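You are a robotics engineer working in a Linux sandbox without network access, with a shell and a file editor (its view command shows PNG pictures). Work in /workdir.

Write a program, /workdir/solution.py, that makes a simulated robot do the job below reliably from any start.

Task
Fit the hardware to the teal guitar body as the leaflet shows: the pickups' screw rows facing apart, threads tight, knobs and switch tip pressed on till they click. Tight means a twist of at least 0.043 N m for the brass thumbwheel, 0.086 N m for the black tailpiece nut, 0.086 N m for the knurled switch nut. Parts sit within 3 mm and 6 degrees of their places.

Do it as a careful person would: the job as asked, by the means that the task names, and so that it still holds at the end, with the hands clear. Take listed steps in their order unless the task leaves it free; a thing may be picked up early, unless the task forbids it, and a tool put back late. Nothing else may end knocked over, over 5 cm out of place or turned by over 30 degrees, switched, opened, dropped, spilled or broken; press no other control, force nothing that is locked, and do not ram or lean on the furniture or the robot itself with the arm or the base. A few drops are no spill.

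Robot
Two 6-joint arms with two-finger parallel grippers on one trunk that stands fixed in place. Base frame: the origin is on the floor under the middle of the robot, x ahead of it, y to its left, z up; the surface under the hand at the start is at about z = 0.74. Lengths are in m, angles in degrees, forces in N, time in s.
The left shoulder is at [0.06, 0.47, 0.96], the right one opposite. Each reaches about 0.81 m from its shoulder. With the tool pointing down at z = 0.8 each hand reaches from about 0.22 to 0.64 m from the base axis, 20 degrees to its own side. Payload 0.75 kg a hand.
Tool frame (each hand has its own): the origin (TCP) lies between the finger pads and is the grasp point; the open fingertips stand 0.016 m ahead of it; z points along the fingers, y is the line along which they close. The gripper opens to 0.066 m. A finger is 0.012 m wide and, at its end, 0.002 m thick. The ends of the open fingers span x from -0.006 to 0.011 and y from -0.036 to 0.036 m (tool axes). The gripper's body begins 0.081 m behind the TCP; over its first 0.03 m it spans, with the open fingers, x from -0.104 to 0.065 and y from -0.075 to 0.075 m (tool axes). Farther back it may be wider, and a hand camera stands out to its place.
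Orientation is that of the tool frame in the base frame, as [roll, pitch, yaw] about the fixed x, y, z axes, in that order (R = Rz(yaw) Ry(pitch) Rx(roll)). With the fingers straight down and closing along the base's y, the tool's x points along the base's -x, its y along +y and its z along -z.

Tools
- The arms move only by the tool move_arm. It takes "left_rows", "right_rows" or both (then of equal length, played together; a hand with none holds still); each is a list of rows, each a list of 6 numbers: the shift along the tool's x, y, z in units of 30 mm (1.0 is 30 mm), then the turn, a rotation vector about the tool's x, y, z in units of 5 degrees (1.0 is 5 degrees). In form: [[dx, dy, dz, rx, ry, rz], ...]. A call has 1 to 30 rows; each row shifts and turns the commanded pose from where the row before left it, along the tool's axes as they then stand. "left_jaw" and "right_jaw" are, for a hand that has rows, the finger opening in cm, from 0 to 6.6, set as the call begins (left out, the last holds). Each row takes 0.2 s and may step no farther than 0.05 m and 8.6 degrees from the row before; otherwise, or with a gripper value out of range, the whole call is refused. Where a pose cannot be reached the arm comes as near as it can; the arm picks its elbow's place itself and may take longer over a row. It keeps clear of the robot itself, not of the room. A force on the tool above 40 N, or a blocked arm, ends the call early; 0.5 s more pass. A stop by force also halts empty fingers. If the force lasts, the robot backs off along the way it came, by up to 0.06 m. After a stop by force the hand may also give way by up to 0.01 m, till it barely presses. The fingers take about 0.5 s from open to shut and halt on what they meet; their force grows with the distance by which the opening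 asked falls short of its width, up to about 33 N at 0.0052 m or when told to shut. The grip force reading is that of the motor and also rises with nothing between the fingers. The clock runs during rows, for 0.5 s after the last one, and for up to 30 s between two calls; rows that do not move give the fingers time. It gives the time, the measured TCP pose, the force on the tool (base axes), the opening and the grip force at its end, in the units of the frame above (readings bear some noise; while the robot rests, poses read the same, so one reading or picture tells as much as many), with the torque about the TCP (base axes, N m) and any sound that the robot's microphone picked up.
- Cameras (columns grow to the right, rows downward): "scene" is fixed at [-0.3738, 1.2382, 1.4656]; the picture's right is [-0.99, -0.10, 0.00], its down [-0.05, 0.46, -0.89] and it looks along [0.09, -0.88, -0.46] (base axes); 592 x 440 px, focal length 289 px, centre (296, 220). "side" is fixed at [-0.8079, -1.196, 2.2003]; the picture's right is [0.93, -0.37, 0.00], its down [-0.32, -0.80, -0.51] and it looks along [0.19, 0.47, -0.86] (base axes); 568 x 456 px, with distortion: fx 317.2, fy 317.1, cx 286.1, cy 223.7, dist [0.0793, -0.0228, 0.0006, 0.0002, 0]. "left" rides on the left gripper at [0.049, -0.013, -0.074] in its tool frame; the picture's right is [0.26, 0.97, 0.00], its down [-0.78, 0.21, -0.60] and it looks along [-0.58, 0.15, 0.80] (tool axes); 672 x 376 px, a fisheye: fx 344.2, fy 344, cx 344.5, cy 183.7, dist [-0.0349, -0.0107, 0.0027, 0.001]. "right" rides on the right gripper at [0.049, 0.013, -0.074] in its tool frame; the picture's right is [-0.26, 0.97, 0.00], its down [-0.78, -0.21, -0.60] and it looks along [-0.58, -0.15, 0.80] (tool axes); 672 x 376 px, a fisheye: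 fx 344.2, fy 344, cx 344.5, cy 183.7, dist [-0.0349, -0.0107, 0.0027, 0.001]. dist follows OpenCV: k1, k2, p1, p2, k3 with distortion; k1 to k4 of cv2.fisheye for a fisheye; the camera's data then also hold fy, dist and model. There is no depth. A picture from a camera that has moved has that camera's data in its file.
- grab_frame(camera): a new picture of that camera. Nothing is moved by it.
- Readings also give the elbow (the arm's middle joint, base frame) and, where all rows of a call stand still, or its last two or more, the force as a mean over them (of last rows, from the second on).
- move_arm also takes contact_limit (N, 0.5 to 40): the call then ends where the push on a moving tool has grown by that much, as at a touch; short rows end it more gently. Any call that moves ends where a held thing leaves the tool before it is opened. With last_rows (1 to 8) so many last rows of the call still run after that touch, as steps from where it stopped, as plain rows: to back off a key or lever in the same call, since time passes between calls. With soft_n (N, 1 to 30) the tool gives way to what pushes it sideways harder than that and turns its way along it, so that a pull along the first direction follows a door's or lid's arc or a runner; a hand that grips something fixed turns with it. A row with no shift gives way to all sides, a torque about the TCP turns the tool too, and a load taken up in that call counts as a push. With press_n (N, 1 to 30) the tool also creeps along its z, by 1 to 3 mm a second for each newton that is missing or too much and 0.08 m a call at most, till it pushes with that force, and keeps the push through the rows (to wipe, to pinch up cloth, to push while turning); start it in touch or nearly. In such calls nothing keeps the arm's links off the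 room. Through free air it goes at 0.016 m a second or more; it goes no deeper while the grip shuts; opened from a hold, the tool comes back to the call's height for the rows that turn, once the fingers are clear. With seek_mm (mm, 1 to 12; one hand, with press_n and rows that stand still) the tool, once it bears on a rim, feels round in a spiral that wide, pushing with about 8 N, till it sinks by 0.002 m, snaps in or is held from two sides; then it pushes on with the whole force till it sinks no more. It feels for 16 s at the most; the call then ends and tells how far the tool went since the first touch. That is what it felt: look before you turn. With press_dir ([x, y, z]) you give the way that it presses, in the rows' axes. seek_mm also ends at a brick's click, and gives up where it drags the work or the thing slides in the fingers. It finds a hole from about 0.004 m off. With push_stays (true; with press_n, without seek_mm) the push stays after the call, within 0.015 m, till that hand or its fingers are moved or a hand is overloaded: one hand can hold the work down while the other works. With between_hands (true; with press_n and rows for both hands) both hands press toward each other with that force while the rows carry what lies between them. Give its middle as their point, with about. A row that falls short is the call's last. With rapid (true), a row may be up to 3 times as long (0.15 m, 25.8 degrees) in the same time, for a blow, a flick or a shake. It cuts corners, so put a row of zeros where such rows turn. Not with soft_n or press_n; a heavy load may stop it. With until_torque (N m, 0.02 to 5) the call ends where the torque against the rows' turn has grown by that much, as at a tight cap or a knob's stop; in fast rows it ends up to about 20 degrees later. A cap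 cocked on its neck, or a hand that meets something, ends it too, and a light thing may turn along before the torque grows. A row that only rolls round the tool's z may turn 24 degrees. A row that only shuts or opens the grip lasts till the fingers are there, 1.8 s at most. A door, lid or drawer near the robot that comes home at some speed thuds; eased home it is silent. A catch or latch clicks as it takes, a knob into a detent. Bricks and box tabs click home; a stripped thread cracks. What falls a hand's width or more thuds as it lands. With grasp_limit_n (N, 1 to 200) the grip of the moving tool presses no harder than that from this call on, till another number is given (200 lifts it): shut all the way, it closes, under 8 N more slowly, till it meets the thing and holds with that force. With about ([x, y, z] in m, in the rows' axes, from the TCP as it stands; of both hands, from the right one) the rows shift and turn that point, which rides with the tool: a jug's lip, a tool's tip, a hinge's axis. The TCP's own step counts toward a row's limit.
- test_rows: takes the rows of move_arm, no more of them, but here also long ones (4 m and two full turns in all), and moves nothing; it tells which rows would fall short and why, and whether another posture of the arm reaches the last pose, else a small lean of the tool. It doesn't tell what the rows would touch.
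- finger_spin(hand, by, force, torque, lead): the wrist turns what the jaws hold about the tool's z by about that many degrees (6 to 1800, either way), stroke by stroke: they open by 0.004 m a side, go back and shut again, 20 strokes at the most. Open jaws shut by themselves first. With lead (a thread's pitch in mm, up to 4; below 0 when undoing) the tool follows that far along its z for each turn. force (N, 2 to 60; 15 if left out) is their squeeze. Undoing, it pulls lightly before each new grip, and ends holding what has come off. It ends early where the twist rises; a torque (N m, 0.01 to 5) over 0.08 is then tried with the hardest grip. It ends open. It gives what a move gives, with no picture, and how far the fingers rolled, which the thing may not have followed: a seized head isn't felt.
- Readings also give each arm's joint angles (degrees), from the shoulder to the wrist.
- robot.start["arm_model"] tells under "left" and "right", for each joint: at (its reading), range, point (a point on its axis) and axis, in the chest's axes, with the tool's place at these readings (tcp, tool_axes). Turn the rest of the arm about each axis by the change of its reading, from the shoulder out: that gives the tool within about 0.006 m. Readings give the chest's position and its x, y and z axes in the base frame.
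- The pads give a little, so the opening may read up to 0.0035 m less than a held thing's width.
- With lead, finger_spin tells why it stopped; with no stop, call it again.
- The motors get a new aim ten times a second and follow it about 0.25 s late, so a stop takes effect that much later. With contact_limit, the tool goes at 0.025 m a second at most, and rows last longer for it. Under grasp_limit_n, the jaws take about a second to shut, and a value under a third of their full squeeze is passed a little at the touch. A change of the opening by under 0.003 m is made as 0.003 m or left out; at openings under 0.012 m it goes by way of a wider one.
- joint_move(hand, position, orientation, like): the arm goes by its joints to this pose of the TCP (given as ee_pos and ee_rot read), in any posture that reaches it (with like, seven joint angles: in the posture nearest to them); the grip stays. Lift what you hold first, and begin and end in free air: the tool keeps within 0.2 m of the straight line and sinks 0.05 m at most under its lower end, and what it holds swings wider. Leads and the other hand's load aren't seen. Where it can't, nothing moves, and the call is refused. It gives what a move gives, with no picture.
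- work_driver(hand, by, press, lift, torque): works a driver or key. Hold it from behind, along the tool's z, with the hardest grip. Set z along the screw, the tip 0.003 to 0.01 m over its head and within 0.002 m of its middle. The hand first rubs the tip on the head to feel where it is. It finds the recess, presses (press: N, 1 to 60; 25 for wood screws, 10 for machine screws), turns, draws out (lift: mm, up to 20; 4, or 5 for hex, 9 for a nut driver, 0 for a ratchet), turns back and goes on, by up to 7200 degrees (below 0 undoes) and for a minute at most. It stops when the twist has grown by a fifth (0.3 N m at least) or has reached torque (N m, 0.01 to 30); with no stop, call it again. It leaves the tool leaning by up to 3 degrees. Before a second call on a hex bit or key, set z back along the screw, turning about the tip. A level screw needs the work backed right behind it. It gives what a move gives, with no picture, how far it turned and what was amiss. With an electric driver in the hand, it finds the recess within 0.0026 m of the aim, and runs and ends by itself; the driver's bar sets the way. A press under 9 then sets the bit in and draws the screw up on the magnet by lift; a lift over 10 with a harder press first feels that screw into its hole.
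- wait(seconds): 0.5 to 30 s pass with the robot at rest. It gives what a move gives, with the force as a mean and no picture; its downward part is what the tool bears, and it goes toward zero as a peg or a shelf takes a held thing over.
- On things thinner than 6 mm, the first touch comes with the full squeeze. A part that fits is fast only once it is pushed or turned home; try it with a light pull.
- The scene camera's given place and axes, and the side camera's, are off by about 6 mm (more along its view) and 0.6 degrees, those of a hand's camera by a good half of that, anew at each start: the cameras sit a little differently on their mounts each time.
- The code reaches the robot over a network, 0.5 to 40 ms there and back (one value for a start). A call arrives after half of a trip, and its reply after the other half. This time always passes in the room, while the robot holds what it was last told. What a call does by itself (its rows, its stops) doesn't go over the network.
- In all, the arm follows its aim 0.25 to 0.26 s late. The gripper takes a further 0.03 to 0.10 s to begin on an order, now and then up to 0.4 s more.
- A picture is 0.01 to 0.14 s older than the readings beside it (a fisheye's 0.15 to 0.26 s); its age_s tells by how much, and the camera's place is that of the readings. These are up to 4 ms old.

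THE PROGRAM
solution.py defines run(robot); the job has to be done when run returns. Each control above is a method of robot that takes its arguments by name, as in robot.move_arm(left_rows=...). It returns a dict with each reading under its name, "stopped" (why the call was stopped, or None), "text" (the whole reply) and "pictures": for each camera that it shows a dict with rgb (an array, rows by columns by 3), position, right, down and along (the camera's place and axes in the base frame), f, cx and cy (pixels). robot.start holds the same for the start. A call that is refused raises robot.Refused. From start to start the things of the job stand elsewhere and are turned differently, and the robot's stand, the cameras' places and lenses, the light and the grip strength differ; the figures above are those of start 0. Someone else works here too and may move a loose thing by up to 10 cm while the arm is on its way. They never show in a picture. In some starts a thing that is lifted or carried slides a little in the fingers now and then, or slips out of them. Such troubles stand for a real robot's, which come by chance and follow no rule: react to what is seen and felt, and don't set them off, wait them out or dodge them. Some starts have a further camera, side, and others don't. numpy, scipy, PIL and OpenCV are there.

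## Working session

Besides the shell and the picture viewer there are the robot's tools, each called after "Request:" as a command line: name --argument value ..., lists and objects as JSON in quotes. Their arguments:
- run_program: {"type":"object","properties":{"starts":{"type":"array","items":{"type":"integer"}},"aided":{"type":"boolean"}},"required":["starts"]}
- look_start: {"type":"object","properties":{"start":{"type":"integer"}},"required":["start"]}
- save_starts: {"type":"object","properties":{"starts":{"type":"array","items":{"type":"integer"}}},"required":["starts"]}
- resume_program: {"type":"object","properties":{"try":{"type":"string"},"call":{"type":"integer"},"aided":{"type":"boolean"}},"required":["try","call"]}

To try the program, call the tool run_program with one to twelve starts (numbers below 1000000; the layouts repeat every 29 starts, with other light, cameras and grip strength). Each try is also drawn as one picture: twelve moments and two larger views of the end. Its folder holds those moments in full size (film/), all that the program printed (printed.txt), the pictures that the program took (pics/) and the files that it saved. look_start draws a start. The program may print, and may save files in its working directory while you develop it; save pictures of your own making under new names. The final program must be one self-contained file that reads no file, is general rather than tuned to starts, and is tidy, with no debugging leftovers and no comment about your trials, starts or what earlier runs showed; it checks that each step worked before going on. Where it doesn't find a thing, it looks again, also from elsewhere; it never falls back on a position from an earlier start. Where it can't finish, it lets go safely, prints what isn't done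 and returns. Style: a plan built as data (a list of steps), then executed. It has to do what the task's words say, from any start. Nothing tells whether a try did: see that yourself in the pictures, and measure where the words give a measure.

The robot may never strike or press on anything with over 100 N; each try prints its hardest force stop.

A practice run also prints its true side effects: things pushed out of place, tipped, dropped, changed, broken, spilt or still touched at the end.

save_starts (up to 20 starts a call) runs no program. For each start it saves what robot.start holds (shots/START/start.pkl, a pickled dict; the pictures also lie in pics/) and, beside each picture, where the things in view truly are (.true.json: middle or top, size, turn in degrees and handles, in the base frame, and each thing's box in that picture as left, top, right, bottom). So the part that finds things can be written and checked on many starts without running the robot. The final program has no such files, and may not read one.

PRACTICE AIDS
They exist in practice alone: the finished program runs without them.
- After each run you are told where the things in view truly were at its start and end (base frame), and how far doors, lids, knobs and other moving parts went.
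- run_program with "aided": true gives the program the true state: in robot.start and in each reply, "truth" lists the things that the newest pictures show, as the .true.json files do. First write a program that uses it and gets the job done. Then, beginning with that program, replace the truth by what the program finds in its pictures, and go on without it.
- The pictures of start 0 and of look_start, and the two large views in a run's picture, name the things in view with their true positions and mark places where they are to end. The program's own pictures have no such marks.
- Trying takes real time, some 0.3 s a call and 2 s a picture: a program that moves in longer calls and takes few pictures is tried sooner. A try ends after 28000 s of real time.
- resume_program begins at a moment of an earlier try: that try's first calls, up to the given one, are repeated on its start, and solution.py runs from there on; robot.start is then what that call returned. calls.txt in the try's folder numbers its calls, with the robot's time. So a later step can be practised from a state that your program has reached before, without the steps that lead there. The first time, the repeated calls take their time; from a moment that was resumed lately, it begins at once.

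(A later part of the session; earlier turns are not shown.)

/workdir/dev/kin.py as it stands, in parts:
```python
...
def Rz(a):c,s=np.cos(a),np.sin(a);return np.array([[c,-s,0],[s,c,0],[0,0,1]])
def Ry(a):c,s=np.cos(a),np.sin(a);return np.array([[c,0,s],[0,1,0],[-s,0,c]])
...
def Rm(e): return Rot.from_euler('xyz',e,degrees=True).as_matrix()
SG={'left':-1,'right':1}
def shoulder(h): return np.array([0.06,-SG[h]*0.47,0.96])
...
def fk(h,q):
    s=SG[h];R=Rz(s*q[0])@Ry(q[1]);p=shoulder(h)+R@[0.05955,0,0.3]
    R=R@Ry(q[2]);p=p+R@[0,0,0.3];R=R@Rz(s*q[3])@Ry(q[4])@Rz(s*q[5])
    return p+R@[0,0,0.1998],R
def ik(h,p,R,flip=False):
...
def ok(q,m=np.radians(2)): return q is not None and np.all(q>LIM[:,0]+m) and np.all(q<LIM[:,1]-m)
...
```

```bash
cd /workdir; cat > dev/idj.py <<'EOF'
import sys;sys.path.insert(0,'dev')
from kin import *
import pickle
L=pickle.load(open('runs/006_start0/log.pkl','rb'))
np.set_printoptions(precision=2,suppress=True,linewidth=220)
def jac(h,q):
    p,R=fk(h,q);J=np.zeros((6,6))
    for j in range(6):
        d=np.zeros(6);d[j]=1e-6;p2,R2=fk(h,q+d);J[:3,j]=(p2-p)/1e-6;J[3:,j]=Rot.from_matrix(R2@R.T).as_rotvec()/1e-6
    return J
for e in [e for e in L if e['h']=='left'][:44]:
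    q=ik(e['h'],e['p'],e['R'])
    tau=jac(e['h'],q).T@np.r_[e['F'],e['M']]
    print(e['n'],np.degrees(e['qc']).round(0),'d',np.degrees(e['qc']-e['qc0']).round(2),'err',np.degrees(e['q']-e['qc']),'tau',tau)
EOF
python3 dev/idj.py
```

```text
16 [ 37.   4. 105.  -0.  71.  37.] d [-17.03 -24.29  37.31   0.01 -13.89 -16.93] err [ 0.12  1.04 -0.5   0.4   0.36 -0.08] tau [ 0.28 -0.31 -4.49  0.1  -2.6  -0.01]
31 [ 21. -11. 129.  -3.  31. -73.] d [ -16.39  -14.53   24.79   -2.9   -40.4  -109.88] err [ 0.01  0.87 -0.59  1.1   0.66 -0.2 ] tau [ 0.44 -0.11 -3.82  0.18 -1.82  0.07]
1 [ 21. -11. 129.  -3.  31. -73.] d [0. 0. 0. 0. 0. 0.] err [-0.09  0.77 -0.39  1.2   0.46 -0.7 ] tau [ 0.31 -0.09 -3.87  0.06 -1.85  0.  ]
2 [ 19.  -9. 131.  -4.  33. -71.] d [-1.5  1.5  1.5 -1.5  1.5  1.5] err [ 0.01 -0.83 -0.09  1.3  -0.64 -0.8 ] tau [ 0.18 -1.38 -2.19  0.08 -1.08  0.03]
1 [ 19.  -9. 131.  -5.  33. -71.] d [-0.5  0.5  0.5 -0.5  0.5  0.5] err [ 0.01 -0.93 -0.29  1.1  -0.24 -0.8 ] tau [ 0.36 -1.94 -2.36  0.09 -1.01  0.02]
1 [ 18.  -8. 132.  -5.  33. -70.] d [-0.3  0.3  0.3 -0.3  0.3  0.3] err [-0.09 -0.83 -0.19  1.4  -0.34 -1.1 ] tau [ 0.35 -1.61 -2.02  0.15 -0.86  0.04]
1 [ 18.  -8. 132.  -5.  33. -70.] d [-0.15  0.15  0.15 -0.15  0.15  0.15] err [-0.04 -0.88 -0.14  1.05 -0.19 -0.75] tau [ 0.14 -1.49 -1.78  0.08 -0.83  0.05]
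1 [ 18.  -8. 132.  -5.  34. -70.] d [-0.15  0.15  0.15 -0.15  0.15  0.15] err [ 0.01 -0.93 -0.19  1.2  -0.34 -0.8 ] tau [ 0.16 -1.6  -1.98 -0.07 -0.85 -0.05]
1 [ 19.  -9. 131.  -4.  33. -71.] d [ 1. -1. -1.  1. -1. -1.] err [-0.29  0.07  0.81  0.9  -0.04 -0.5 ] tau [ 0.01  2.07  2.97  0.01  1.33 -0.02]
1 [ 20. -10. 130.  -3.  32. -72.] d [ 1. -1. -1.  1. -1. -1.] err [-0.39  0.77  0.71  1.1   0.26 -0.8 ] tau [-0.2   2.78  2.95 -0.12  1.07 -0.07]
1 [ 20. -10. 130.  -3.  31. -72.] d [ 0.3 -0.3 -0.3  0.3 -0.3 -0.3] err [-0.39  0.77  0.81  1.7   0.06 -1.3 ] tau [ 0.28  2.74  2.59  0.07  0.94 -0.01]
1 [ 21. -11. 129.  -3.  31. -73.] d [ 0.3 -0.3 -0.3  0.3 -0.3 -0.3] err [-0.39  0.77  0.61  1.5   0.36 -1.1 ] tau [-0.09  2.68  2.81 -0.11  0.99 -0.08]
1 [ 21. -11. 129.  -3.  31. -73.] d [ 0.3 -0.3 -0.3  0.3 -0.3 -0.3] err [-0.29  0.67  0.71  1.    0.06 -0.6 ] tau [-0.24  2.7   2.28 -0.06  0.8   0.  ]
1 [ 21. -11. 129.  -2.  31. -73.] d [ 0.15 -0.15 -0.15  0.15 -0.15 -0.15] err [-0.44  0.62  0.86  1.45 -0.09 -1.15] tau [-0.1   2.4   2.18 -0.09  0.86 -0.05]
1 [ 21. -11. 129.  -2.  30. -73.] d [ 0.15 -0.15 -0.15  0.15 -0.15 -0.15] err [-0.29  0.57  0.61  1.2   0.16 -0.8 ] tau [ 0.12  2.66  2.42 -0.03  0.76 -0.07]
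34 [25. 39. 61. -3. 73. -6.] d [  3.61  50.63 -68.27  -0.32  42.48  66.87] err [-0.3  -0.66  0.68  0.71 -0.42 -0.57] tau [-0.76  1.85  5.68 -0.28  4.03 -0.04]
1 [25. 39. 61. -3. 73. -6.] d [0. 0. 0. 0. 0. 0.] err [-0.3  -0.56  0.58  0.71 -0.32 -0.47] tau [-0.46  2.42  5.59 -0.17  3.65 -0.05]
2 [24. 38. 62. -4. 71. -5.] d [-1.5 -1.5  1.5 -1.5 -1.5  1.5] err [-0.1   0.94 -0.32  1.01  0.28 -0.57] tau [ 0.32 -0.87 -2.96  0.12 -2.13  0.  ]
1 [23. 37. 63. -5. 71. -4.] d [-0.5 -0.5  0.5 -0.5 -0.5  0.5] err [-0.    1.34 -0.22  1.01  0.08 -0.57] tau [ 0.66 -1.58 -5.43  0.2  -3.84  0.04]
1 [23. 37. 63. -5. 71. -4.] d [-0.3 -0.3  0.3 -0.3 -0.3  0.3] err [-0.    1.64 -0.52  0.91  0.38 -0.27] tau [ 1.02 -0.33 -3.95  0.35 -3.3   0.  ]
1 [23. 37. 63. -5. 70. -4.] d [-0.15 -0.15  0.15 -0.15 -0.15  0.15] err [-0.15  1.79 -0.57  1.06  0.53 -0.42] tau [-0.24  0.92 -2.11 -0.06 -2.38  0.03]
1 [22. 37. 63. -5. 70. -4.] d [-0.15 -0.15  0.15 -0.15 -0.15  0.15] err [-0.    1.94 -0.62  0.71  0.38 -0.17] tau [ 0.82 -1.87 -6.13  0.12 -4.29  0.  ]
1 [23. 38. 62. -4. 71. -5.] d [ 1.  1. -1.  1.  1. -1.] err [-0.3   0.94  0.38  0.51 -0.22 -0.07] tau [-0.54  3.43  4.44 -0.12  2.11 -0.01]
1 [24. 39. 61. -3. 72. -6.] d [ 1.  1. -1.  1.  1. -1.] err [-0.4  -0.06  0.28  0.81  0.08 -0.27] tau [-0.3   2.85  5.65 -0.06  3.51  0.  ]
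1 [25. 39. 61. -3. 73. -6.] d [ 0.3  0.3 -0.3  0.3  0.3 -0.3] err [-0.2  -0.36  0.18  0.51 -0.02  0.03] tau [-0.28  2.36  5.95  0.04  3.98  0.  ]
1 [25. 39. 61. -3. 73. -6.] d [ 0.3  0.3 -0.3  0.3  0.3 -0.3] err [-0.2  -0.26 -0.02  0.31  0.18  0.13] tau [-0.91  2.56  6.24 -0.27  4.19 -0.  ]
1 [25. 40. 60. -2. 73. -7.] d [ 0.3  0.3 -0.3  0.3  0.3 -0.3] err [-0.2  -0.46  0.18  0.51  0.08  0.23] tau [-1.13  3.05  6.53 -0.34  4.2   0.03]
1 [25. 40. 60. -2. 73. -7.] d [ 0.15  0.15 -0.15  0.15  0.15 -0.15] err [-0.15 -0.51  0.13  0.36  0.23  0.28] tau [0.01 2.57 6.04 0.01 4.04 0.02]
1 [26. 40. 60. -2. 74. -7.] d [ 0.15  0.15 -0.15  0.15  0.15 -0.15] err [-0.2  -0.46  0.08  0.51  0.08  0.13] tau [-0.46 -0.89  1.11 -0.18  1.66  0.02]
19 [28. 18. 89. -3. 80. 59.] d [  2.75 -22.44  29.02  -0.65   6.78  65.8 ] err [-0.15  1.39 -0.44  0.56 -0.21 -0.37] tau [ 0.   -0.12 -4.47 -0.04 -3.43 -0.03]
1 [28. 18. 89. -3. 80. 59.] d [0. 0. 0. 0. 0. 0.] err [-0.05  1.19 -0.24  0.46 -0.21 -0.07] tau [-0.17  0.13 -4.14 -0.13 -3.19 -0.05]
2 [27. 19. 88. -4. 79. 57.] d [-1.5  1.5 -1.5 -1.5 -1.5 -1.5] err [ 0.05 -0.31  0.66  0.66  0.19 -0.07] tau [0.35 1.61 3.9  0.32 2.27 0.02]
1 [26. 20. 87. -5. 78. 57.] d [-0.5  0.5 -0.5 -0.5 -0.5 -0.5] err [ 0.05 -0.81  0.76  0.96 -0.01  0.03] tau [0.17 0.77 3.6  0.28 2.53 0.02]
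1 [26. 20. 87. -5. 78. 56.] d [-0.3  0.3 -0.3 -0.3 -0.3 -0.3] err [-0.05 -0.81  0.76  0.86 -0.01 -0.27] tau [0.12 1.42 4.97 0.35 3.23 0.04]
1 [26. 20. 87. -5. 78. 56.] d [-0.15  0.15 -0.15 -0.15 -0.15 -0.15] err [-0.1  -0.66  0.61  1.01  0.14 -0.42] tau [-0.27  1.18  4.81  0.13  3.17  0.  ]
1 [26. 20. 86. -5. 78. 56.] d [-0.15  0.15 -0.15 -0.15 -0.15 -0.15] err [-0.05 -0.71  0.66  0.96 -0.01 -0.27] tau [0.37 1.23 4.53 0.47 2.99 0.06]
1 [27. 19. 87. -4. 79. 57.] d [ 1. -1.  1.  1.  1.  1.] err [-0.35  0.29 -0.34  0.36 -0.31 -0.67] tau [-0.14 -0.74 -2.38 -0.23 -1.65 -0.04]
1 [28. 18. 88. -3. 80. 58.] d [ 1. -1.  1.  1.  1.  1.] err [-0.45  1.19 -0.24  0.56 -0.51 -0.77] tau [-0.13 -0.17 -4.68 -0.29 -3.66 -0.04]
1 [28. 18. 89. -3. 80. 58.] d [ 0.3 -0.3  0.3  0.3  0.3  0.3] err [-0.35  1.29 -0.24  0.66 -0.11 -0.27] tau [-0.06  0.9  -1.98 -0.13 -2.22 -0.03]
1 [28. 18. 89. -3. 80. 59.] d [ 0.3 -0.3  0.3  0.3  0.3  0.3] err [-0.25  1.19 -0.24  0.36 -0.41 -0.27] tau [ 0.21 -0.01 -4.56 -0.09 -3.49 -0.06]
1 [29. 17. 89. -2. 81. 59.] d [ 0.3 -0.3  0.3  0.3  0.3  0.3] err [-0.45  1.09 -0.24  0.66 -0.41 -0.47] tau [ 0.24 -0.38 -4.68 -0.   -3.5  -0.01]
1 [29. 17. 89. -2. 81. 59.] d [ 0.15 -0.15  0.15  0.15  0.15  0.15] err [-0.2   1.24 -0.29  0.51 -0.26 -0.42] tau [-0.21  0.05 -3.83 -0.17 -3.13 -0.02]
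1 [29. 17. 90. -2. 81. 59.] d [ 0.15 -0.15  0.15  0.15  0.15  0.15] err [-0.25  1.09 -0.24  0.36 -0.41 -0.37] tau [-0.32 -0.15 -4.7  -0.24 -3.58 -0.03]
15 [33. 13. 96.  2. 61.  6.] d [  3.66  -4.26   6.09   4.42 -20.06 -53.81] err [-0.12  1.24 -0.33  0.34  0.15  0.24] tau [-0.28 -0.39 -5.16 -0.1  -3.16 -0.02]
```

```bash
cd /workdir; cat > dev/idj.py <<'EOF'
import sys;sys.path.insert(0,'dev')
from kin import *
import pickle
from PIL import Image,ImageDraw
np.set_printoptions(precision=2,suppress=True,linewidth=220)
def plot(series,fn,W=1500,H=200):
    im=Image.new('RGB',(W,H*len(series)),'white');d=ImageDraw.Draw(im)
    for k,(name,ys,lim) in enumerate(series):
        for v in np.linspace(-lim,lim,5): d.line([(0,H*k+H/2-v/lim*H*.45),(W,H*k+H/2-v/lim*H*.45)],fill=(200,200,200) if v else (0,0,0)); d.text((0,H*k+H/2-v/lim*H*.45-10),f'{v:g}',fill='black')
        d.text((40,H*k),name,fill='black')
        for y,c in zip(ys,['red','blue','green','orange']):
            d.line([(30+i*(W-40)/len(y),H*k+H/2-v/lim*H*.45) for i,v in enumerate(y)],fill=c)
    im.save(fn)
if __name__=='__main__':
  L=[e for e in pickle.load(open('runs/006_start0/log.pkl','rb')) if e['h']=='left']
  E=np.degrees([e['q']-e['qc'] for e in L]);S=np.sign([e['qc']-e['qc0'] for e in L])
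  print(np.degrees([e['q']-ik('left',e['p'],e['R']) for e in L]).std(0))
  plot([(f'j{j}',[E[:,j],-S[:,j]*.3],2) for j in range(6)],'pics/a.png')
  for s in range(4):
    for h in SG:
      L=[e for e in pickle.load(open(f'runs/006_start{s}/log.pkl','rb')) if e['h']==h]
      P=np.array([np.r_[(e['p']-fk(h,e['qc'])[0])*1000,np.degrees(Rot.from_matrix(e['R']@fk(h,e['qc'])[1].T).as_rotvec())] for e in L])
      print(s,h,P[:50].mean(0),P[-50:].mean(0),P.std(0))
EOF
python3 dev/idj.py
```

```text
[0.04 0.04 0.05 0.07 0.05 0.08]
0 left [-0.74 -0.81 -2.44 -0.46  0.53  0.09] [-1.85 -2.92 -3.65 -0.91  0.37 -0.01] [2.31 1.91 6.74 0.52 0.86 0.27]
0 right [-0.93  0.32 -2.5   0.14  0.41 -0.02] [-1.31  0.21 -1.94  0.51  0.28 -0.03] [2.36 1.6  6.41 0.44 0.86 0.31]
1 left [-0.69 -0.05 -2.21 -0.34  0.5  -0.04] [ 0.1   0.08 -0.95 -0.9   0.31  0.03] [2.5  1.61 6.29 0.51 0.74 0.27]
1 right [-0.81  0.43 -4.2   0.33  0.63 -0.08] [-1.43 -0.4  -3.21  0.24  0.43 -0.11] [2.22 1.72 6.85 0.56 0.86 0.28]
2 left [-0.9  -0.94 -0.88 -0.71  0.33 -0.07] [-0.47 -2.8  -2.81 -1.    0.34 -0.14] [2.22 2.31 8.08 0.61 1.02 0.27]
2 right [-0.81 -0.59 -2.3  -0.14  0.46  0.04] [ 0.26 -0.89 -3.66  0.03  0.43 -0.06] [1.84 1.48 6.09 0.54 0.82 0.28]
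3 left [-1.37 -0.39 -0.77 -0.61  0.29 -0.03] [-0.58  1.26  1.77 -0.62  0.14 -0.01] [2.48 1.78 7.97 0.59 0.98 0.26]
3 right [ 0.2   0.46 -0.79  0.03 -0.02  0.08] [-0.48  0.67  0.1   0.29  0.07  0.12] [2.61 1.69 5.67 0.5  0.83 0.28]
```

View /workdir/pics/a.png

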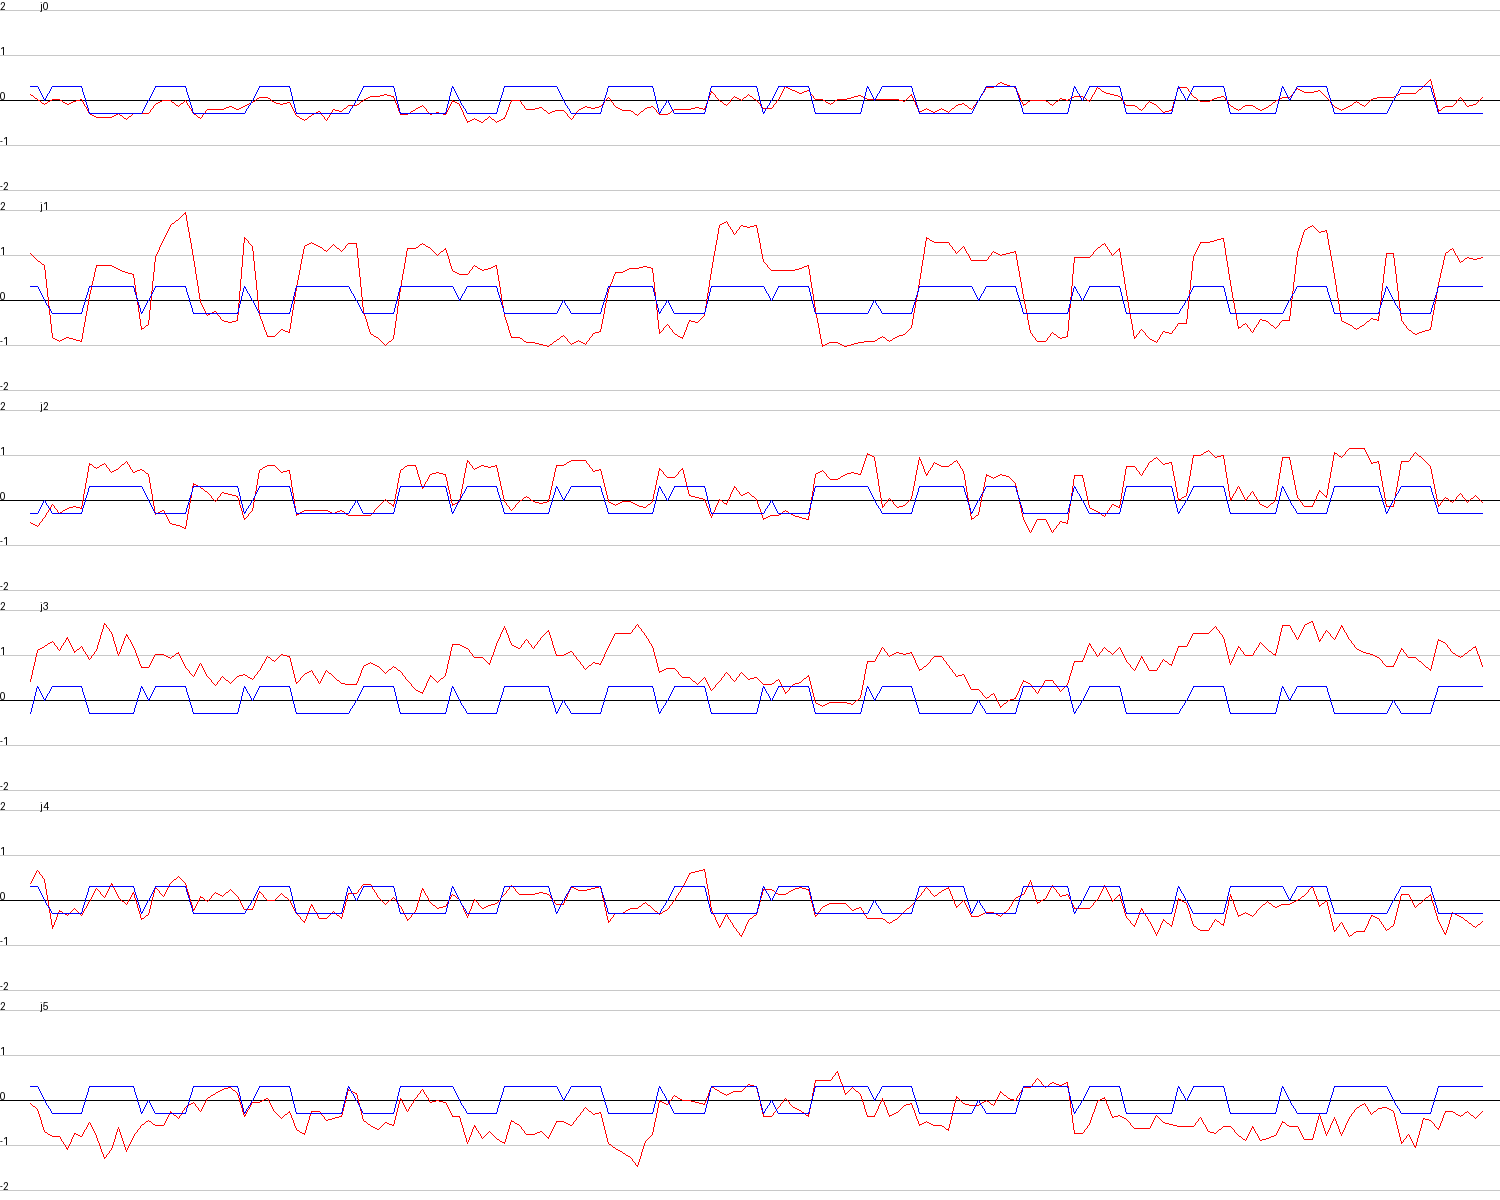

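```bash
cd /workdir; cat > dev/idj2.py <<'EOF'
import sys;sys.path.insert(0,'dev')
from idj import *
from scipy.optimize import least_squares
def grav(h,q):
    s=SG[h];R1=Rz(s*q[0]);R2=R1@Ry(q[1]);e=R2@[0.05955,0,0.3];R3=R2@Ry(q[2]);w=e+R3@[0,0,.3];R4=R3@Rz(s*q[3]);R5=R4@Ry(q[4]);R6=R5@Rz(s*q[5])
    hand=w+R6@[0.0,0,0.09];ax=[R1[:,1],R1[:,1],s*R3[:,2],R4[:,1]];pt=[np.zeros(3),e,w,w]
    ms=[(0.8,e*0.65),(0.75,e+(w-e)*0.55),(1.1,hand)];g=np.array([0,0,-9.81])
    return np.array([0]+[sum(np.cross(c-p,m*g)@a for m,c in ms[min(k,2):]) for k,(a,p) in enumerate(zip(ax,pt))]+[0])
for s in range(4):
  for h in SG:
    L=[e for e in pickle.load(open(f'runs/006_start{s}/log.pkl','rb')) if e['h']==h]
    p0,R0=fk(h,L[0]['qc0'])
    Q=np.array([ik(h,e['p'],e['R']) for e in L]);S=np.sign([e['qc']-e['qc0'] for e in L]);G=np.array([grav(h,q) for q in Q])
    C=[fk(h,e['qc']) for e in L]
    use=np.array([i>0 and (e['n']>5 or np.all(S[i]==S[i-1]) and (i-1)%14 not in (1,2,3,8)) for i,e in enumerate(L)])
    def res(x,full=False):
        dR=Rot.from_rotvec(np.radians(x[3:6])).as_matrix()
        Qc=np.array([ik(h,p0+x[:3]/1000+dR@(p-p0),dR@R) for p,R in C])
        E=np.degrees(Q-Qc);out=[];cs=[]
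        for j in range(6):
            X=np.c_[S[:,j],S[:,j]*abs(G[:,j]),G[:,j]]
            c=np.linalg.lstsq(X[use],E[use,j],rcond=None)[0];out.append((E[:,j]-X@c)*use);cs.append(c)
        return (np.array(out),np.array(cs),E) if full else np.concatenate(out)
    x=least_squares(res,np.zeros(6),diff_step=None).x
    r,c,E=res(x,True);print(s,h,x,np.degrees(Rot.from_matrix(Rot.from_rotvec(np.radians(x[3:6])).as_matrix()@R0).as_euler('xyz')),'rms',r[:,use].std(1));print(c.T)
    if s==0 and h=='left':plot([(f'j{j}',[E[:,j],r[j]],2 if j==1 else 1) for j in range(6)],'pics/a.png')
EOF
python3 dev/idj2.py
```

```text
0 left [ 0.07 -1.57  9.85 -1.02 -0.71  0.05] [-179.68    0.22  179.95] rms [0.14 0.11 0.19 0.2  0.22 0.25]
[[-0.11 -0.6  -1.51 -0.09 -0.2  -0.17]
 [ 0.   -0.05  0.26 -0.87 -0.13  0.  ]
 [ 0.    0.15  0.08  0.2   0.17  0.  ]]
0 right [ 0.4   0.28  6.23  0.69 -0.9   0.02] [ 179.72    0.4  -179.88] rms [0.11 0.09 0.15 0.24 0.17 0.29]
[[-0.17 -0.5  -0.99 -0.16 -0.16 -0.18]
 [ 0.   -0.07  0.14  0.07 -0.05  0.  ]
 [ 0.    0.16  0.09  0.57  0.59  0.  ]]
1 left [ 0.06 -0.1  12.09 -1.28 -0.8  -0.12] [-179.42    0.3   179.87] rms [0.12 0.11 0.15 0.25 0.19 0.29]
[[-0.14 -0.49 -0.98 -0.1  -0.23 -0.16]
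 [ 0.   -0.07  0.13 -0.48  0.09  0.  ]
 [ 0.    0.17  0.09  0.56  0.11  0.  ]]
1 right [ 0.12 -0.69  7.13  0.94 -0.9  -0.07] [ 179.37    0.3  -179.87] rms [0.11 0.13 0.23 0.19 0.22 0.25]
[[-0.12 -0.42 -0.32 -0.11 -0.19 -0.19]
 [ 0.   -0.07 -0.02  0.23  0.3   0.  ]
 [ 0.    0.16  0.16  0.99 -0.13  0.  ]]
2 left [ 0.12 -1.5  14.09 -1.33 -0.78 -0.08] [-179.57    0.18  179.81] rms [0.11 0.13 0.2  0.19 0.19 0.26]
[[-0.14 -0.42 -0.96 -0.09 -0.27 -0.16]
 [ 0.   -0.08  0.12 -0.38  0.21  0.  ]
 [ 0.    0.15  0.08  0.12  0.34  0.  ]]
2 right [ 0.09 -1.11  6.04  0.45 -0.86 -0.07] [179.75   0.46 179.93] rms [0.12 0.15 0.14 0.2  0.18 0.23]
[[-0.14 -0.45 -0.69 -0.15 -0.09 -0.11]
 [ 0.   -0.07  0.09  0.12 -0.43  0.  ]
 [ 0.    0.16  0.08  0.27  0.09  0.  ]]
3 left [ 0.04  0.51 12.06 -1.27 -0.64  0.01] [-179.44    0.24  179.91] rms [0.14 0.18 0.22 0.17 0.22 0.21]
[[-0.17 -0.54 -0.02 -0.1  -0.2  -0.12]
 [ 0.   -0.07 -0.07 -0.81 -0.23  0.  ]
 [ 0.    0.14  0.07  0.15  0.16  0.  ]]
3 right [-0.11 -0.19  8.23  0.38 -1.11 -0.01] [179.92   0.51 179.99] rms [0.15 0.14 0.17 0.23 0.22 0.31]
[[-0.18 -0.51 -1.03 -0.12 -0.24 -0.15]
 [ 0.   -0.08  0.14  0.06  0.03  0.  ]
 [ 0.    0.18  0.07  0.64  0.1   0.  ]]
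```

View /workdir/pics/a.png

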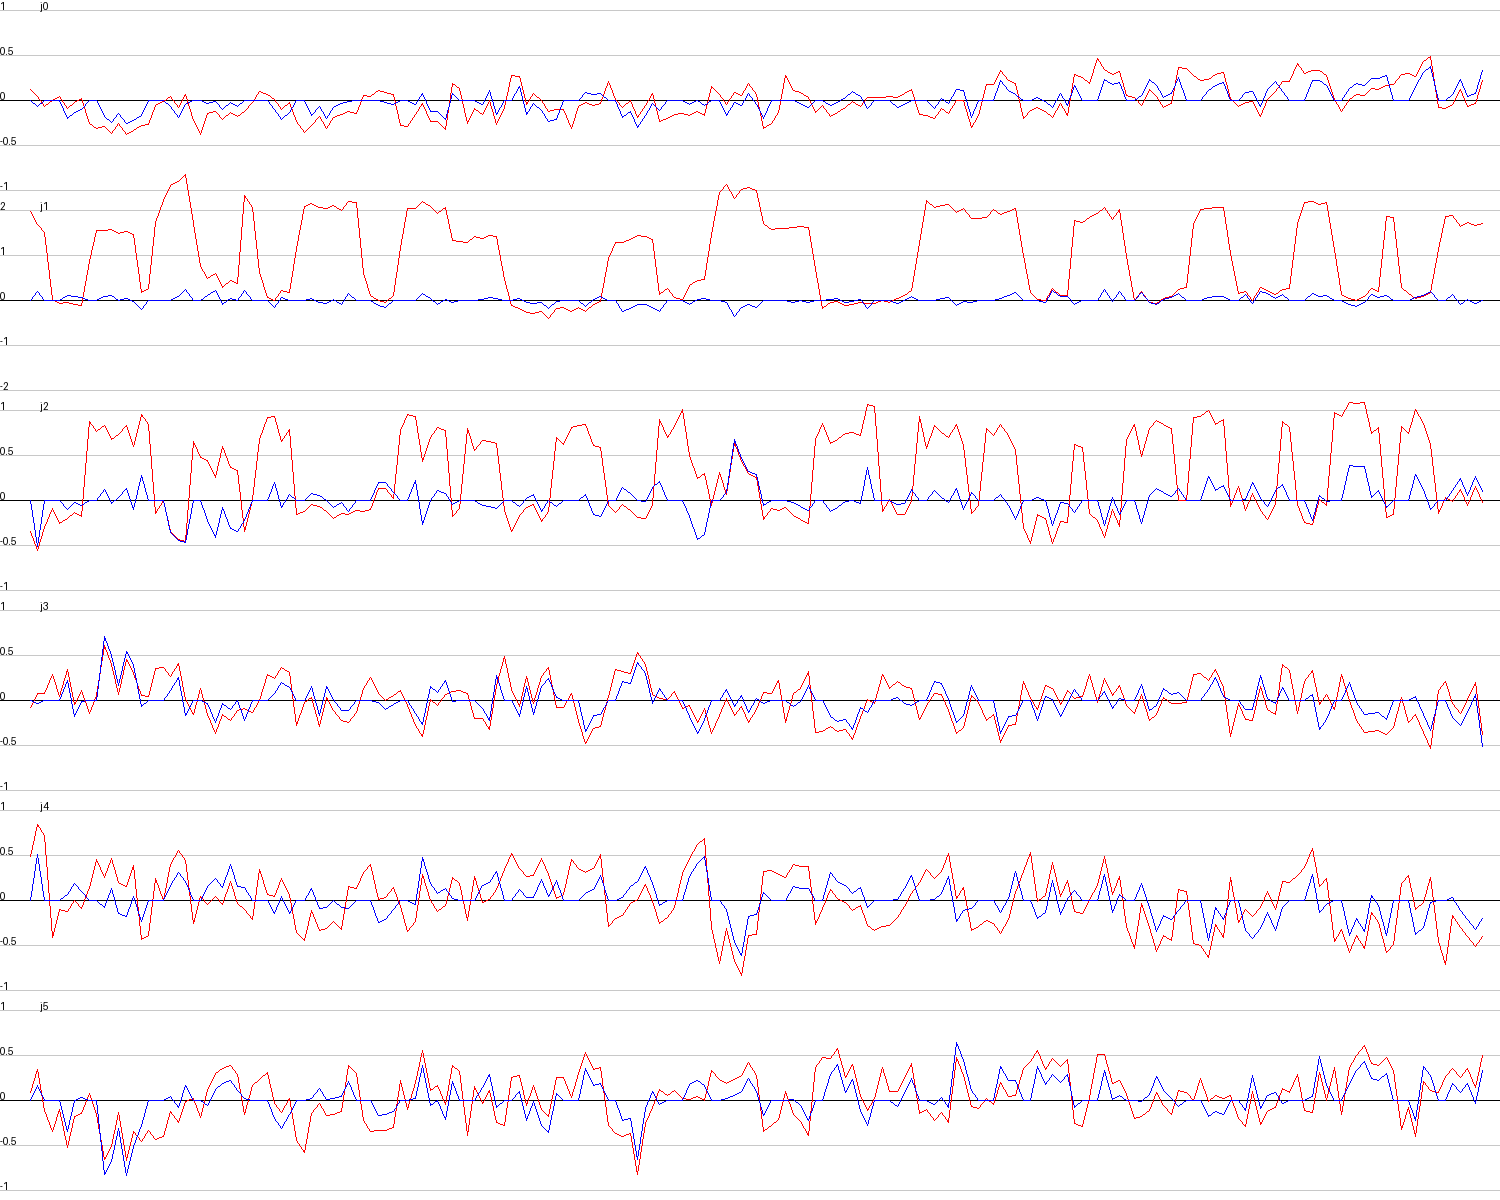

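```bash
cd /workdir; cat > dev/idj3.py <<'EOF'
import sys;sys.path.insert(0,'dev')
from idj import *
for s in range(1):
  for h in ['left']:
    L=[e for e in pickle.load(open(f'runs/006_start{s}/log.pkl','rb')) if e['h']==h]
    for i in range(30,72):
        a,b=L[i-1],L[i]
        dc=(fk(h,b['qc'])[0]-fk(h,a['qc'])[0])*1000;dm=(b['p']-a['p'])*1000
        print(i,np.degrees(b['qc']-a['qc']),np.degrees(ik(h,b['p'],b['R'])-ik(h,a['p'],a['R'])),dc,dm-dc)
EOF
python3 dev/idj3.py
```

```text
30 [0. 0. 0. 0. 0. 0.] [ 0.1  -0.29  0.36 -0.05 -0.11  0.32] [0. 0. 0.] [-1.4  0.1  0.4]
31 [-1.5  1.5 -1.5 -1.5 -1.5 -1.5] [-1.39  0.06 -0.83 -1.33 -0.95 -1.45] [18.    8.64 -4.21] [-4.8   0.96  7.41]
32 [-0.5  0.5 -0.5 -0.5 -0.5 -0.5] [-0.53 -0.05 -0.25 -0.2  -0.79 -0.43] [ 5.94  3.05 -1.38] [-0.44 -0.75  2.68]
33 [-0.3  0.3 -0.3 -0.3 -0.3 -0.3] [-0.36  0.25 -0.28 -0.35 -0.32 -0.65] [ 3.55  1.87 -0.83] [0.25 0.53 0.33]
34 [-0.15  0.15 -0.15 -0.15 -0.15 -0.15] [-0.26  0.37 -0.43 -0.02  0.04 -0.26] [ 1.77  0.95 -0.41] [ 0.73  0.05 -0.29]
35 [-0.15  0.15 -0.15 -0.15 -0.15 -0.15] [-0.08  0.09 -0.01 -0.2  -0.34  0.  ] [ 1.77  0.95 -0.41] [-0.17 -0.35 -0.29]
36 [ 1. -1.  1.  1.  1.  1.] [ 0.79 -0.02  0.05  0.39  0.6   0.54] [-11.83  -6.22   2.76] [ 6.73  0.72 -2.76]
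37 [ 1. -1.  1.  1.  1.  1.] [ 0.89 -0.08  1.02  1.23  0.91  0.88] [-11.96  -5.88   2.79] [-0.14 -0.02 -6.89]
38 [ 0.3 -0.3  0.3  0.3  0.3  0.3] [ 0.37 -0.24  0.38  0.35  0.63  0.73] [-3.61 -1.7   0.84] [-1.69  0.1  -0.64]
39 [ 0.3 -0.3  0.3  0.3  0.3  0.3] [ 0.4  -0.39  0.28 -0.03  0.08  0.41] [-3.62 -1.66  0.85] [ 1.02 -0.14  0.75]
40 [ 0.3 -0.3  0.3  0.3  0.3  0.3] [ 0.17 -0.32  0.24  0.62  0.32  0.18] [-3.63 -1.63  0.85] [ 0.13 -0.27  0.45]
41 [ 0.15 -0.15  0.15  0.15  0.15  0.15] [ 0.27 -0.07  0.07  0.    0.23  0.16] [-1.82 -0.8   0.43] [-0.08 -0.4  -0.13]
42 [ 0.15 -0.15  0.15  0.15  0.15  0.15] [ 0.19 -0.27  0.21  0.03  0.07  0.18] [-1.82 -0.8   0.43] [0.12 0.1  0.57]
43 [  3.66  -4.26   6.09   4.42 -20.06 -53.81] [  3.72  -4.07   6.06   4.38 -19.58 -53.29] [ 13.08 -56.09   2.65] [-1.28  0.59 -1.55]
44 [0. 0. 0. 0. 0. 0.] [-0.02 -0.03  0.04  0.12 -0.03 -0.08] [0. 0. 0.] [-0.2 -0.1  0. ]
45 [-1.5  1.5  1.5 -1.5 -1.5  1.5] [-1.29 -0.07  1.49 -1.19 -1.32  0.95] [  5.92  15.44 -19.14] [-1.32 -2.14 12.14]
46 [-0.5  0.5  0.5 -0.5 -0.5  0.5] [-0.51  0.02  0.53 -0.36 -0.41  0.37] [ 1.67  5.25 -6.3 ] [-0.27 -0.25  3.5 ]
47 [-0.3  0.3  0.3 -0.3 -0.3  0.3] [-0.23  0.2   0.54 -0.47 -0.69  0.3 ] [ 0.93  3.17 -3.76] [ 0.17 -0.07 -0.34]
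48 [-0.15  0.15  0.15 -0.15 -0.15  0.15] [-0.17  0.1   0.15 -0.22 -0.12  0.15] [ 0.45  1.59 -1.87] [0.15 0.31 0.37]
49 [-0.15  0.15  0.15 -0.15 -0.15  0.15] [-0.17  0.32  0.03 -0.09 -0.04  0.18] [ 0.43  1.59 -1.87] [ 0.17 -0.09 -0.73]
50 [ 1. -1. -1.  1.  1. -1.] [ 0.65  0.04 -0.24  1.02  0.79 -0.46] [ -3.13 -10.56  12.54] [ -2.17   4.36 -11.94]
51 [ 1. -1. -1.  1.  1. -1.] [ 0.98 -0.14 -0.83  0.81  0.72 -1.3 ] [ -3.73 -10.37  12.71] [ 0.23  0.77 -7.51]
52 [ 0.3 -0.3 -0.3  0.3  0.3 -0.3] [ 0.42 -0.29 -0.32  0.07  0.4  -0.  ] [-1.24 -3.07  3.84] [-0.26 -0.13 -0.04]
53 [ 0.3 -0.3 -0.3  0.3  0.3 -0.3] [ 0.42 -0.15 -0.8   0.17  0.82  0.07] [-1.29 -3.05  3.85] [ 0.39 -0.95  1.25]
54 [ 0.3 -0.3 -0.3  0.3  0.3 -0.3] [ 0.1  -0.42 -0.03  0.7   0.01 -0.74] [-1.34 -3.03  3.87] [ 0.04  0.43 -0.37]
55 [ 0.15 -0.15 -0.15  0.15  0.15 -0.15] [ 0.15 -0.29 -0.05  0.08  0.03 -0.09] [-0.69 -1.5   1.94] [0.09 0.2  0.56]
56 [ 0.15 -0.15 -0.15  0.15  0.15 -0.15] [ 0.06 -0.03 -0.18  0.27  0.21 -0.36] [-0.71 -1.5   1.94] [ 0.21  0.3  -0.74]
57 [-29.01 -24.31  33.39  -5.59  -4.87 -43.9 ] [-28.72 -24.8   32.69  -4.9   -4.69 -44.07] [-80.68 238.9  -21.68] [ 1.48 -5.7   9.08]
58 [0. 0. 0. 0. 0. 0.] [-0.06 -0.03  0.1   0.01 -0.07 -0.06] [0. 0. 0.] [-0.3  0.3 -0.3]
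59 [ 1.5 -1.5 -1.5  1.5  1.5  1.5] [ 1.08 -1.53 -0.62  1.44  1.1   0.81] [  2.79 -12.19  14.6 ] [-3.19  2.59 -4.2 ]
60 [ 0.5 -0.5 -0.5  0.5  0.5  0.5] [ 0.65 -0.38 -0.74  0.22  1.    1.05] [ 0.67 -4.12  4.95] [-0.27  0.12  0.35]
61 [ 0.3 -0.3 -0.3  0.3  0.3  0.3] [ 0.22 -0.35 -0.19  0.29  0.01  0.12] [ 0.34 -2.48  2.99] [ 0.56  0.38 -0.19]
62 [ 0.15 -0.15 -0.15  0.15  0.15  0.15] [ 0.3  -0.1  -0.16  0.02  0.18  0.3 ] [ 0.15 -1.24  1.5 ] [-0.05 -0.36 -0.2 ]
63 [ 0.15 -0.15 -0.15  0.15  0.15  0.15] [-0.12 -0.18 -0.17  0.64  0.27 -0.21] [ 0.14 -1.24  1.5 ] [-0.24 -0.06  0.2 ]
64 [-1.  1.  1. -1. -1. -1.] [-0.78  0.07  0.26 -0.66 -0.79 -1.04] [-1.16  8.26 -9.95] [ 3.06 -2.46  8.55]
65 [-1.  1.  1. -1. -1. -1.] [-0.61  0.42  0.77 -1.35 -0.83 -0.49] [-1.68  8.17 -9.79] [ 0.88 -0.97  3.99]
66 [-0.3  0.3  0.3 -0.3 -0.3 -0.3] [-0.3   0.24  0.48 -0.48 -0.47 -0.28] [-0.6   2.43 -2.91] [-0.3   0.57 -0.59]
67 [-0.3  0.3  0.3 -0.3 -0.3 -0.3] [-0.61  0.22  0.38  0.04 -0.39 -0.63] [-0.65  2.42 -2.89] [-0.05  0.58 -0.01]
68 [-0.3  0.3  0.3 -0.3 -0.3 -0.3] [-0.17  0.29  0.33 -0.59 -0.3  -0.09] [-0.7   2.41 -2.88] [-0.1   0.19 -0.12]
69 [-0.15  0.15  0.15 -0.15 -0.15 -0.15] [-0.23  0.19 -0.04  0.16  0.04 -0.42] [-0.36  1.2  -1.43] [ 0.36 -0.5   0.63]
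70 [-0.15  0.15  0.15 -0.15 -0.15 -0.15] [-0.27 -0.    0.26 -0.05 -0.33 -0.23] [-0.38  1.2  -1.43] [0.08 0.3  0.23]
71 [ -0.27   6.15  -4.3    3.15   0.42 -26.79] [ -0.2    6.38  -3.48   2.71   0.2  -26.35] [ 19.65  -8.9  -11.04] [-3.85  1.2  -4.56]
```

```bash
cd /workdir; cat > dev/arm1.py <<'EOF'
import cv2,pickle,time
def grav(h,q):
    s=SG[h];R1=Rz(s*q[0]);R2=R1@Ry(q[1]);e=R2@[0.05955,0,0.3];R3=R2@Ry(q[2]);w=e+R3@[0,0,.3];R4=R3@Rz(s*q[3]);R5=R4@Ry(q[4]);R6=R5@Rz(s*q[5])
    hand=w+R6@[0.0,0,0.09];ax=[R1[:,1],R1[:,1],s*R3[:,2],R4[:,1]];pt=[np.zeros(3),e,w,w]
    ms=[(0.8,e*0.65),(0.75,e+(w-e)*0.55),(1.1,hand)];g=np.array([0,0,-9.81])
    return np.array([0]+[sum(np.cross(c-p,m*g)@a for m,c in ms[min(k,2):]) for k,(a,p) in enumerate(zip(ax,pt))]+[0])
def band(h,q):
    G=grav(h,q)
    return np.radians(G*[0,.16,.085,.4,.2,0]),np.radians([.15,.48,.43,.12,.19,.16]+abs(G)*[0,.072,0,0,0,0])
def down(yaw=0,lean=0,laz=0):
    return Rz(np.radians(laz))@Ry(-np.radians(lean))@Rz(np.radians(yaw-laz))@Rm([180,0,180])
def ikc(h,p,R):
    w=p-R[:,2]*0.1998-shoulder(h);d=np.linalg.norm(w)
    return ik(h,p-w*max(0,1-0.6055/d),R)
class Arm:
    def __init__(s,robot,h):
        s.r=robot;s.h=h;s.upd(robot.start);s.qc=s.q-band(h,s.q)[0];s.n=0;s.dir=np.zeros(6)
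    def upd(s,r):
        s.last=r;s.p=np.array(r[s.h+'_ee_pos']);s.R=Rm(r[s.h+'_ee_rot'])
        qj=np.radians(np.delete(r[s.h+'_joint angles'],2));q=ik(s.h,s.p,s.R)
        s.q=qj if q is None or abs(q-qj).max()>0.004 else (q+qj)/2
        return r
    def rep(s,tag,p,R):
        r=s.last;h=s.h
        print(tag,h,'t',r['t'],np.round(p,4),'err',((s.p-p)*1000).round(1),np.degrees(Rot.from_matrix(s.R@R.T).as_rotvec()).round(1),r['stopped'],np.degrees(s.q).round(0),r[h+'_contact_force'],r[h+'_finger_gap'],r[h+'_finger_force'])
    def send(s,qs,jaw=None,**kw):
        rows=[];cp,cR=fk(s.h,s.qc)
        for q in qs:
            p,R=fk(s.h,q);rows.append([float(x) for x in np.r_[cR.T@(p-cp)/0.03,np.degrees(Rot.from_matrix(cR.T@R).as_rotvec())/5]]);cp,cR=p,R
        for i in range(0,len(rows),30):
            a={s.h+'_rows':rows[i:i+30]}
            if jaw is not None:a[s.h+'_jaw']=jaw
            s.upd(s.r.move_arm(**a,**kw))
        s.qc=qs[-1].copy()
    def go(s,p,R,jaw=None,step=0.03,free=True,extra=0,**kw):
        p=np.array(p,float);q0=s.q.copy();qg=ik(s.h,p,R)
        if not ok(qg): print('unreachable',p);return False
        n=int(max(1,np.ceil(np.linalg.norm(p-s.p)/step),np.ceil(abs(qg-q0)[3:].sum()/0.12)))
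        rv=Rot.from_matrix(s.R.T@R).as_rotvec();qs=[];prev=q0;last=s.qc
        for i in range(1,n+1):
            qj=q0+(qg-q0)*i/n
            q=ikc(s.h,s.p+(p-s.p)*i/n,fk(s.h,qj)[1]);sag,f=band(s.h,q);d=q-prev
            mv=abs(d)>np.radians(0.03)
            qc=np.where(mv,q-sag+np.sign(d)*f,np.clip(last,q-sag-f,q-sag+f));qc[2]=max(qc[2],np.radians(13))
            a,b=fk(s.h,last),fk(s.h,qc);m=int(max(np.linalg.norm(a[0]-b[0])/0.048,np.linalg.norm(Rot.from_matrix(a[1].T@b[1]).as_rotvec())/0.145))+1
            qs+=[last+(qc-last)*(k+1)/m for k in range(m)];last=qc;prev=q;s.dir=np.where(mv,np.sign(d),s.dir)
        s.send(qs+[qs[-1]]*extra,jaw,**kw)
        if free:
            sag,f=band(s.h,s.q);est=s.q-sag+s.dir*f
            slid=((s.q-q0)*s.dir>np.radians(0.3))
            s.qc=np.where(slid,s.qc+0.5*(est-s.qc),s.qc)
            s.qc=np.clip(s.qc,s.q-sag-1.3*f-0.004,s.q-sag+1.3*f+0.004)
        s.rep('go',p,R)
        return True
    def pic(s,name=None):
        g=s.r.grab_frame(camera=s.h);s.n+=1
        pickle.dump(dict(pic=g['pictures'][s.h],truth=g.get('truth'),dir=s.dir,q=s.q,p=s.p,R=s.R,read={k:v for k,v in s.last.items() if k not in('pictures','truth')},hand=s.h),open(f'{s.h}{s.n:03d}{name or ""}.pkl','wb'))
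        return g['pictures'][s.h]
def leaned(h,p,yaw,reach=0.585):
    v=np.array(p)-shoulder(h);az=np.degrees(np.arctan2(v[1],v[0]))
    for lean in range(0,70):
        R=down(az+yaw,lean,az)
        if np.linalg.norm(v-R[:,2]*0.1998)<reach:return R
EOF
cat dev/kin.py dev/arm1.py > solution.py; cat >> solution.py <<'EOF'
def run(robot):
    t0=time.time();print('wall',t0)
    A={h:Arm(robot,h) for h in SG}
    B=np.array([t for t in robot.start['truth'] if 'body' in t['name']][0]['centre'])*[1,1,0]
    for h,a in A.items(): a.go([0.35,-SG[h]*0.3,0.95],down())
    plan={'left':[((-.02,.10,.93),0),((-.02,.10,.85),0),((-.02,.10,.85),60),((-.02,.10,.85),-60),((-.02,.10,.85),120),((-.02,.10,.85),-120),((-.11,.08,.85),0),((-.11,.14,.85),70),((-.11,.14,.90),-70),((0,.16,.84),0),((0.03,.12,.84),30),((-.05,.03,.85),0),((-.05,.0,.87),40),((-.14,.0,.87),40),((-.14,.15,.92),40)],
      'right':[((-.02,-.10,.93),0),((-.02,-.10,.85),0),((-.02,-.10,.85),60),((-.02,-.10,.85),-60),((-.02,-.10,.85),120),((-.02,-.10,.85),-120),((-.09,-.1,.85),0),((-.09,-.15,.84),70),((-.09,-.12,.90),-70),((0.08,-.17,.84),0),((0.08,-.17,.84),-80),((0.08,-.17,.86),80),((-.05,-.03,.86),0),((-.14,-.05,.87),-40),((-.1,-.15,.92),-40)]}
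    for h,a in A.items():
        for p,yaw in plan[h]:
            p=B+p;R=leaned(h,p,yaw)
            a.go(p,R,extra=1);a.pic('g')
        a.go(a.p*[1,1,0]+[0,0,.92],a.R)
        for x,y in [(0.33,0.3),(0.33,0.45),(0.48,0.45),(0.48,0.3),(0.58,0.33),(0.58,0.45)]:
            p=np.array([x,-SG[h]*y,0.88]);a.go(p,leaned(h,p,0),extra=1);a.pic('t')
        a.go([0.35,-SG[h]*0.3,0.95],down())
    print('wall',time.time(),time.time()-t0)
EOF
```

```text
(no output)
```

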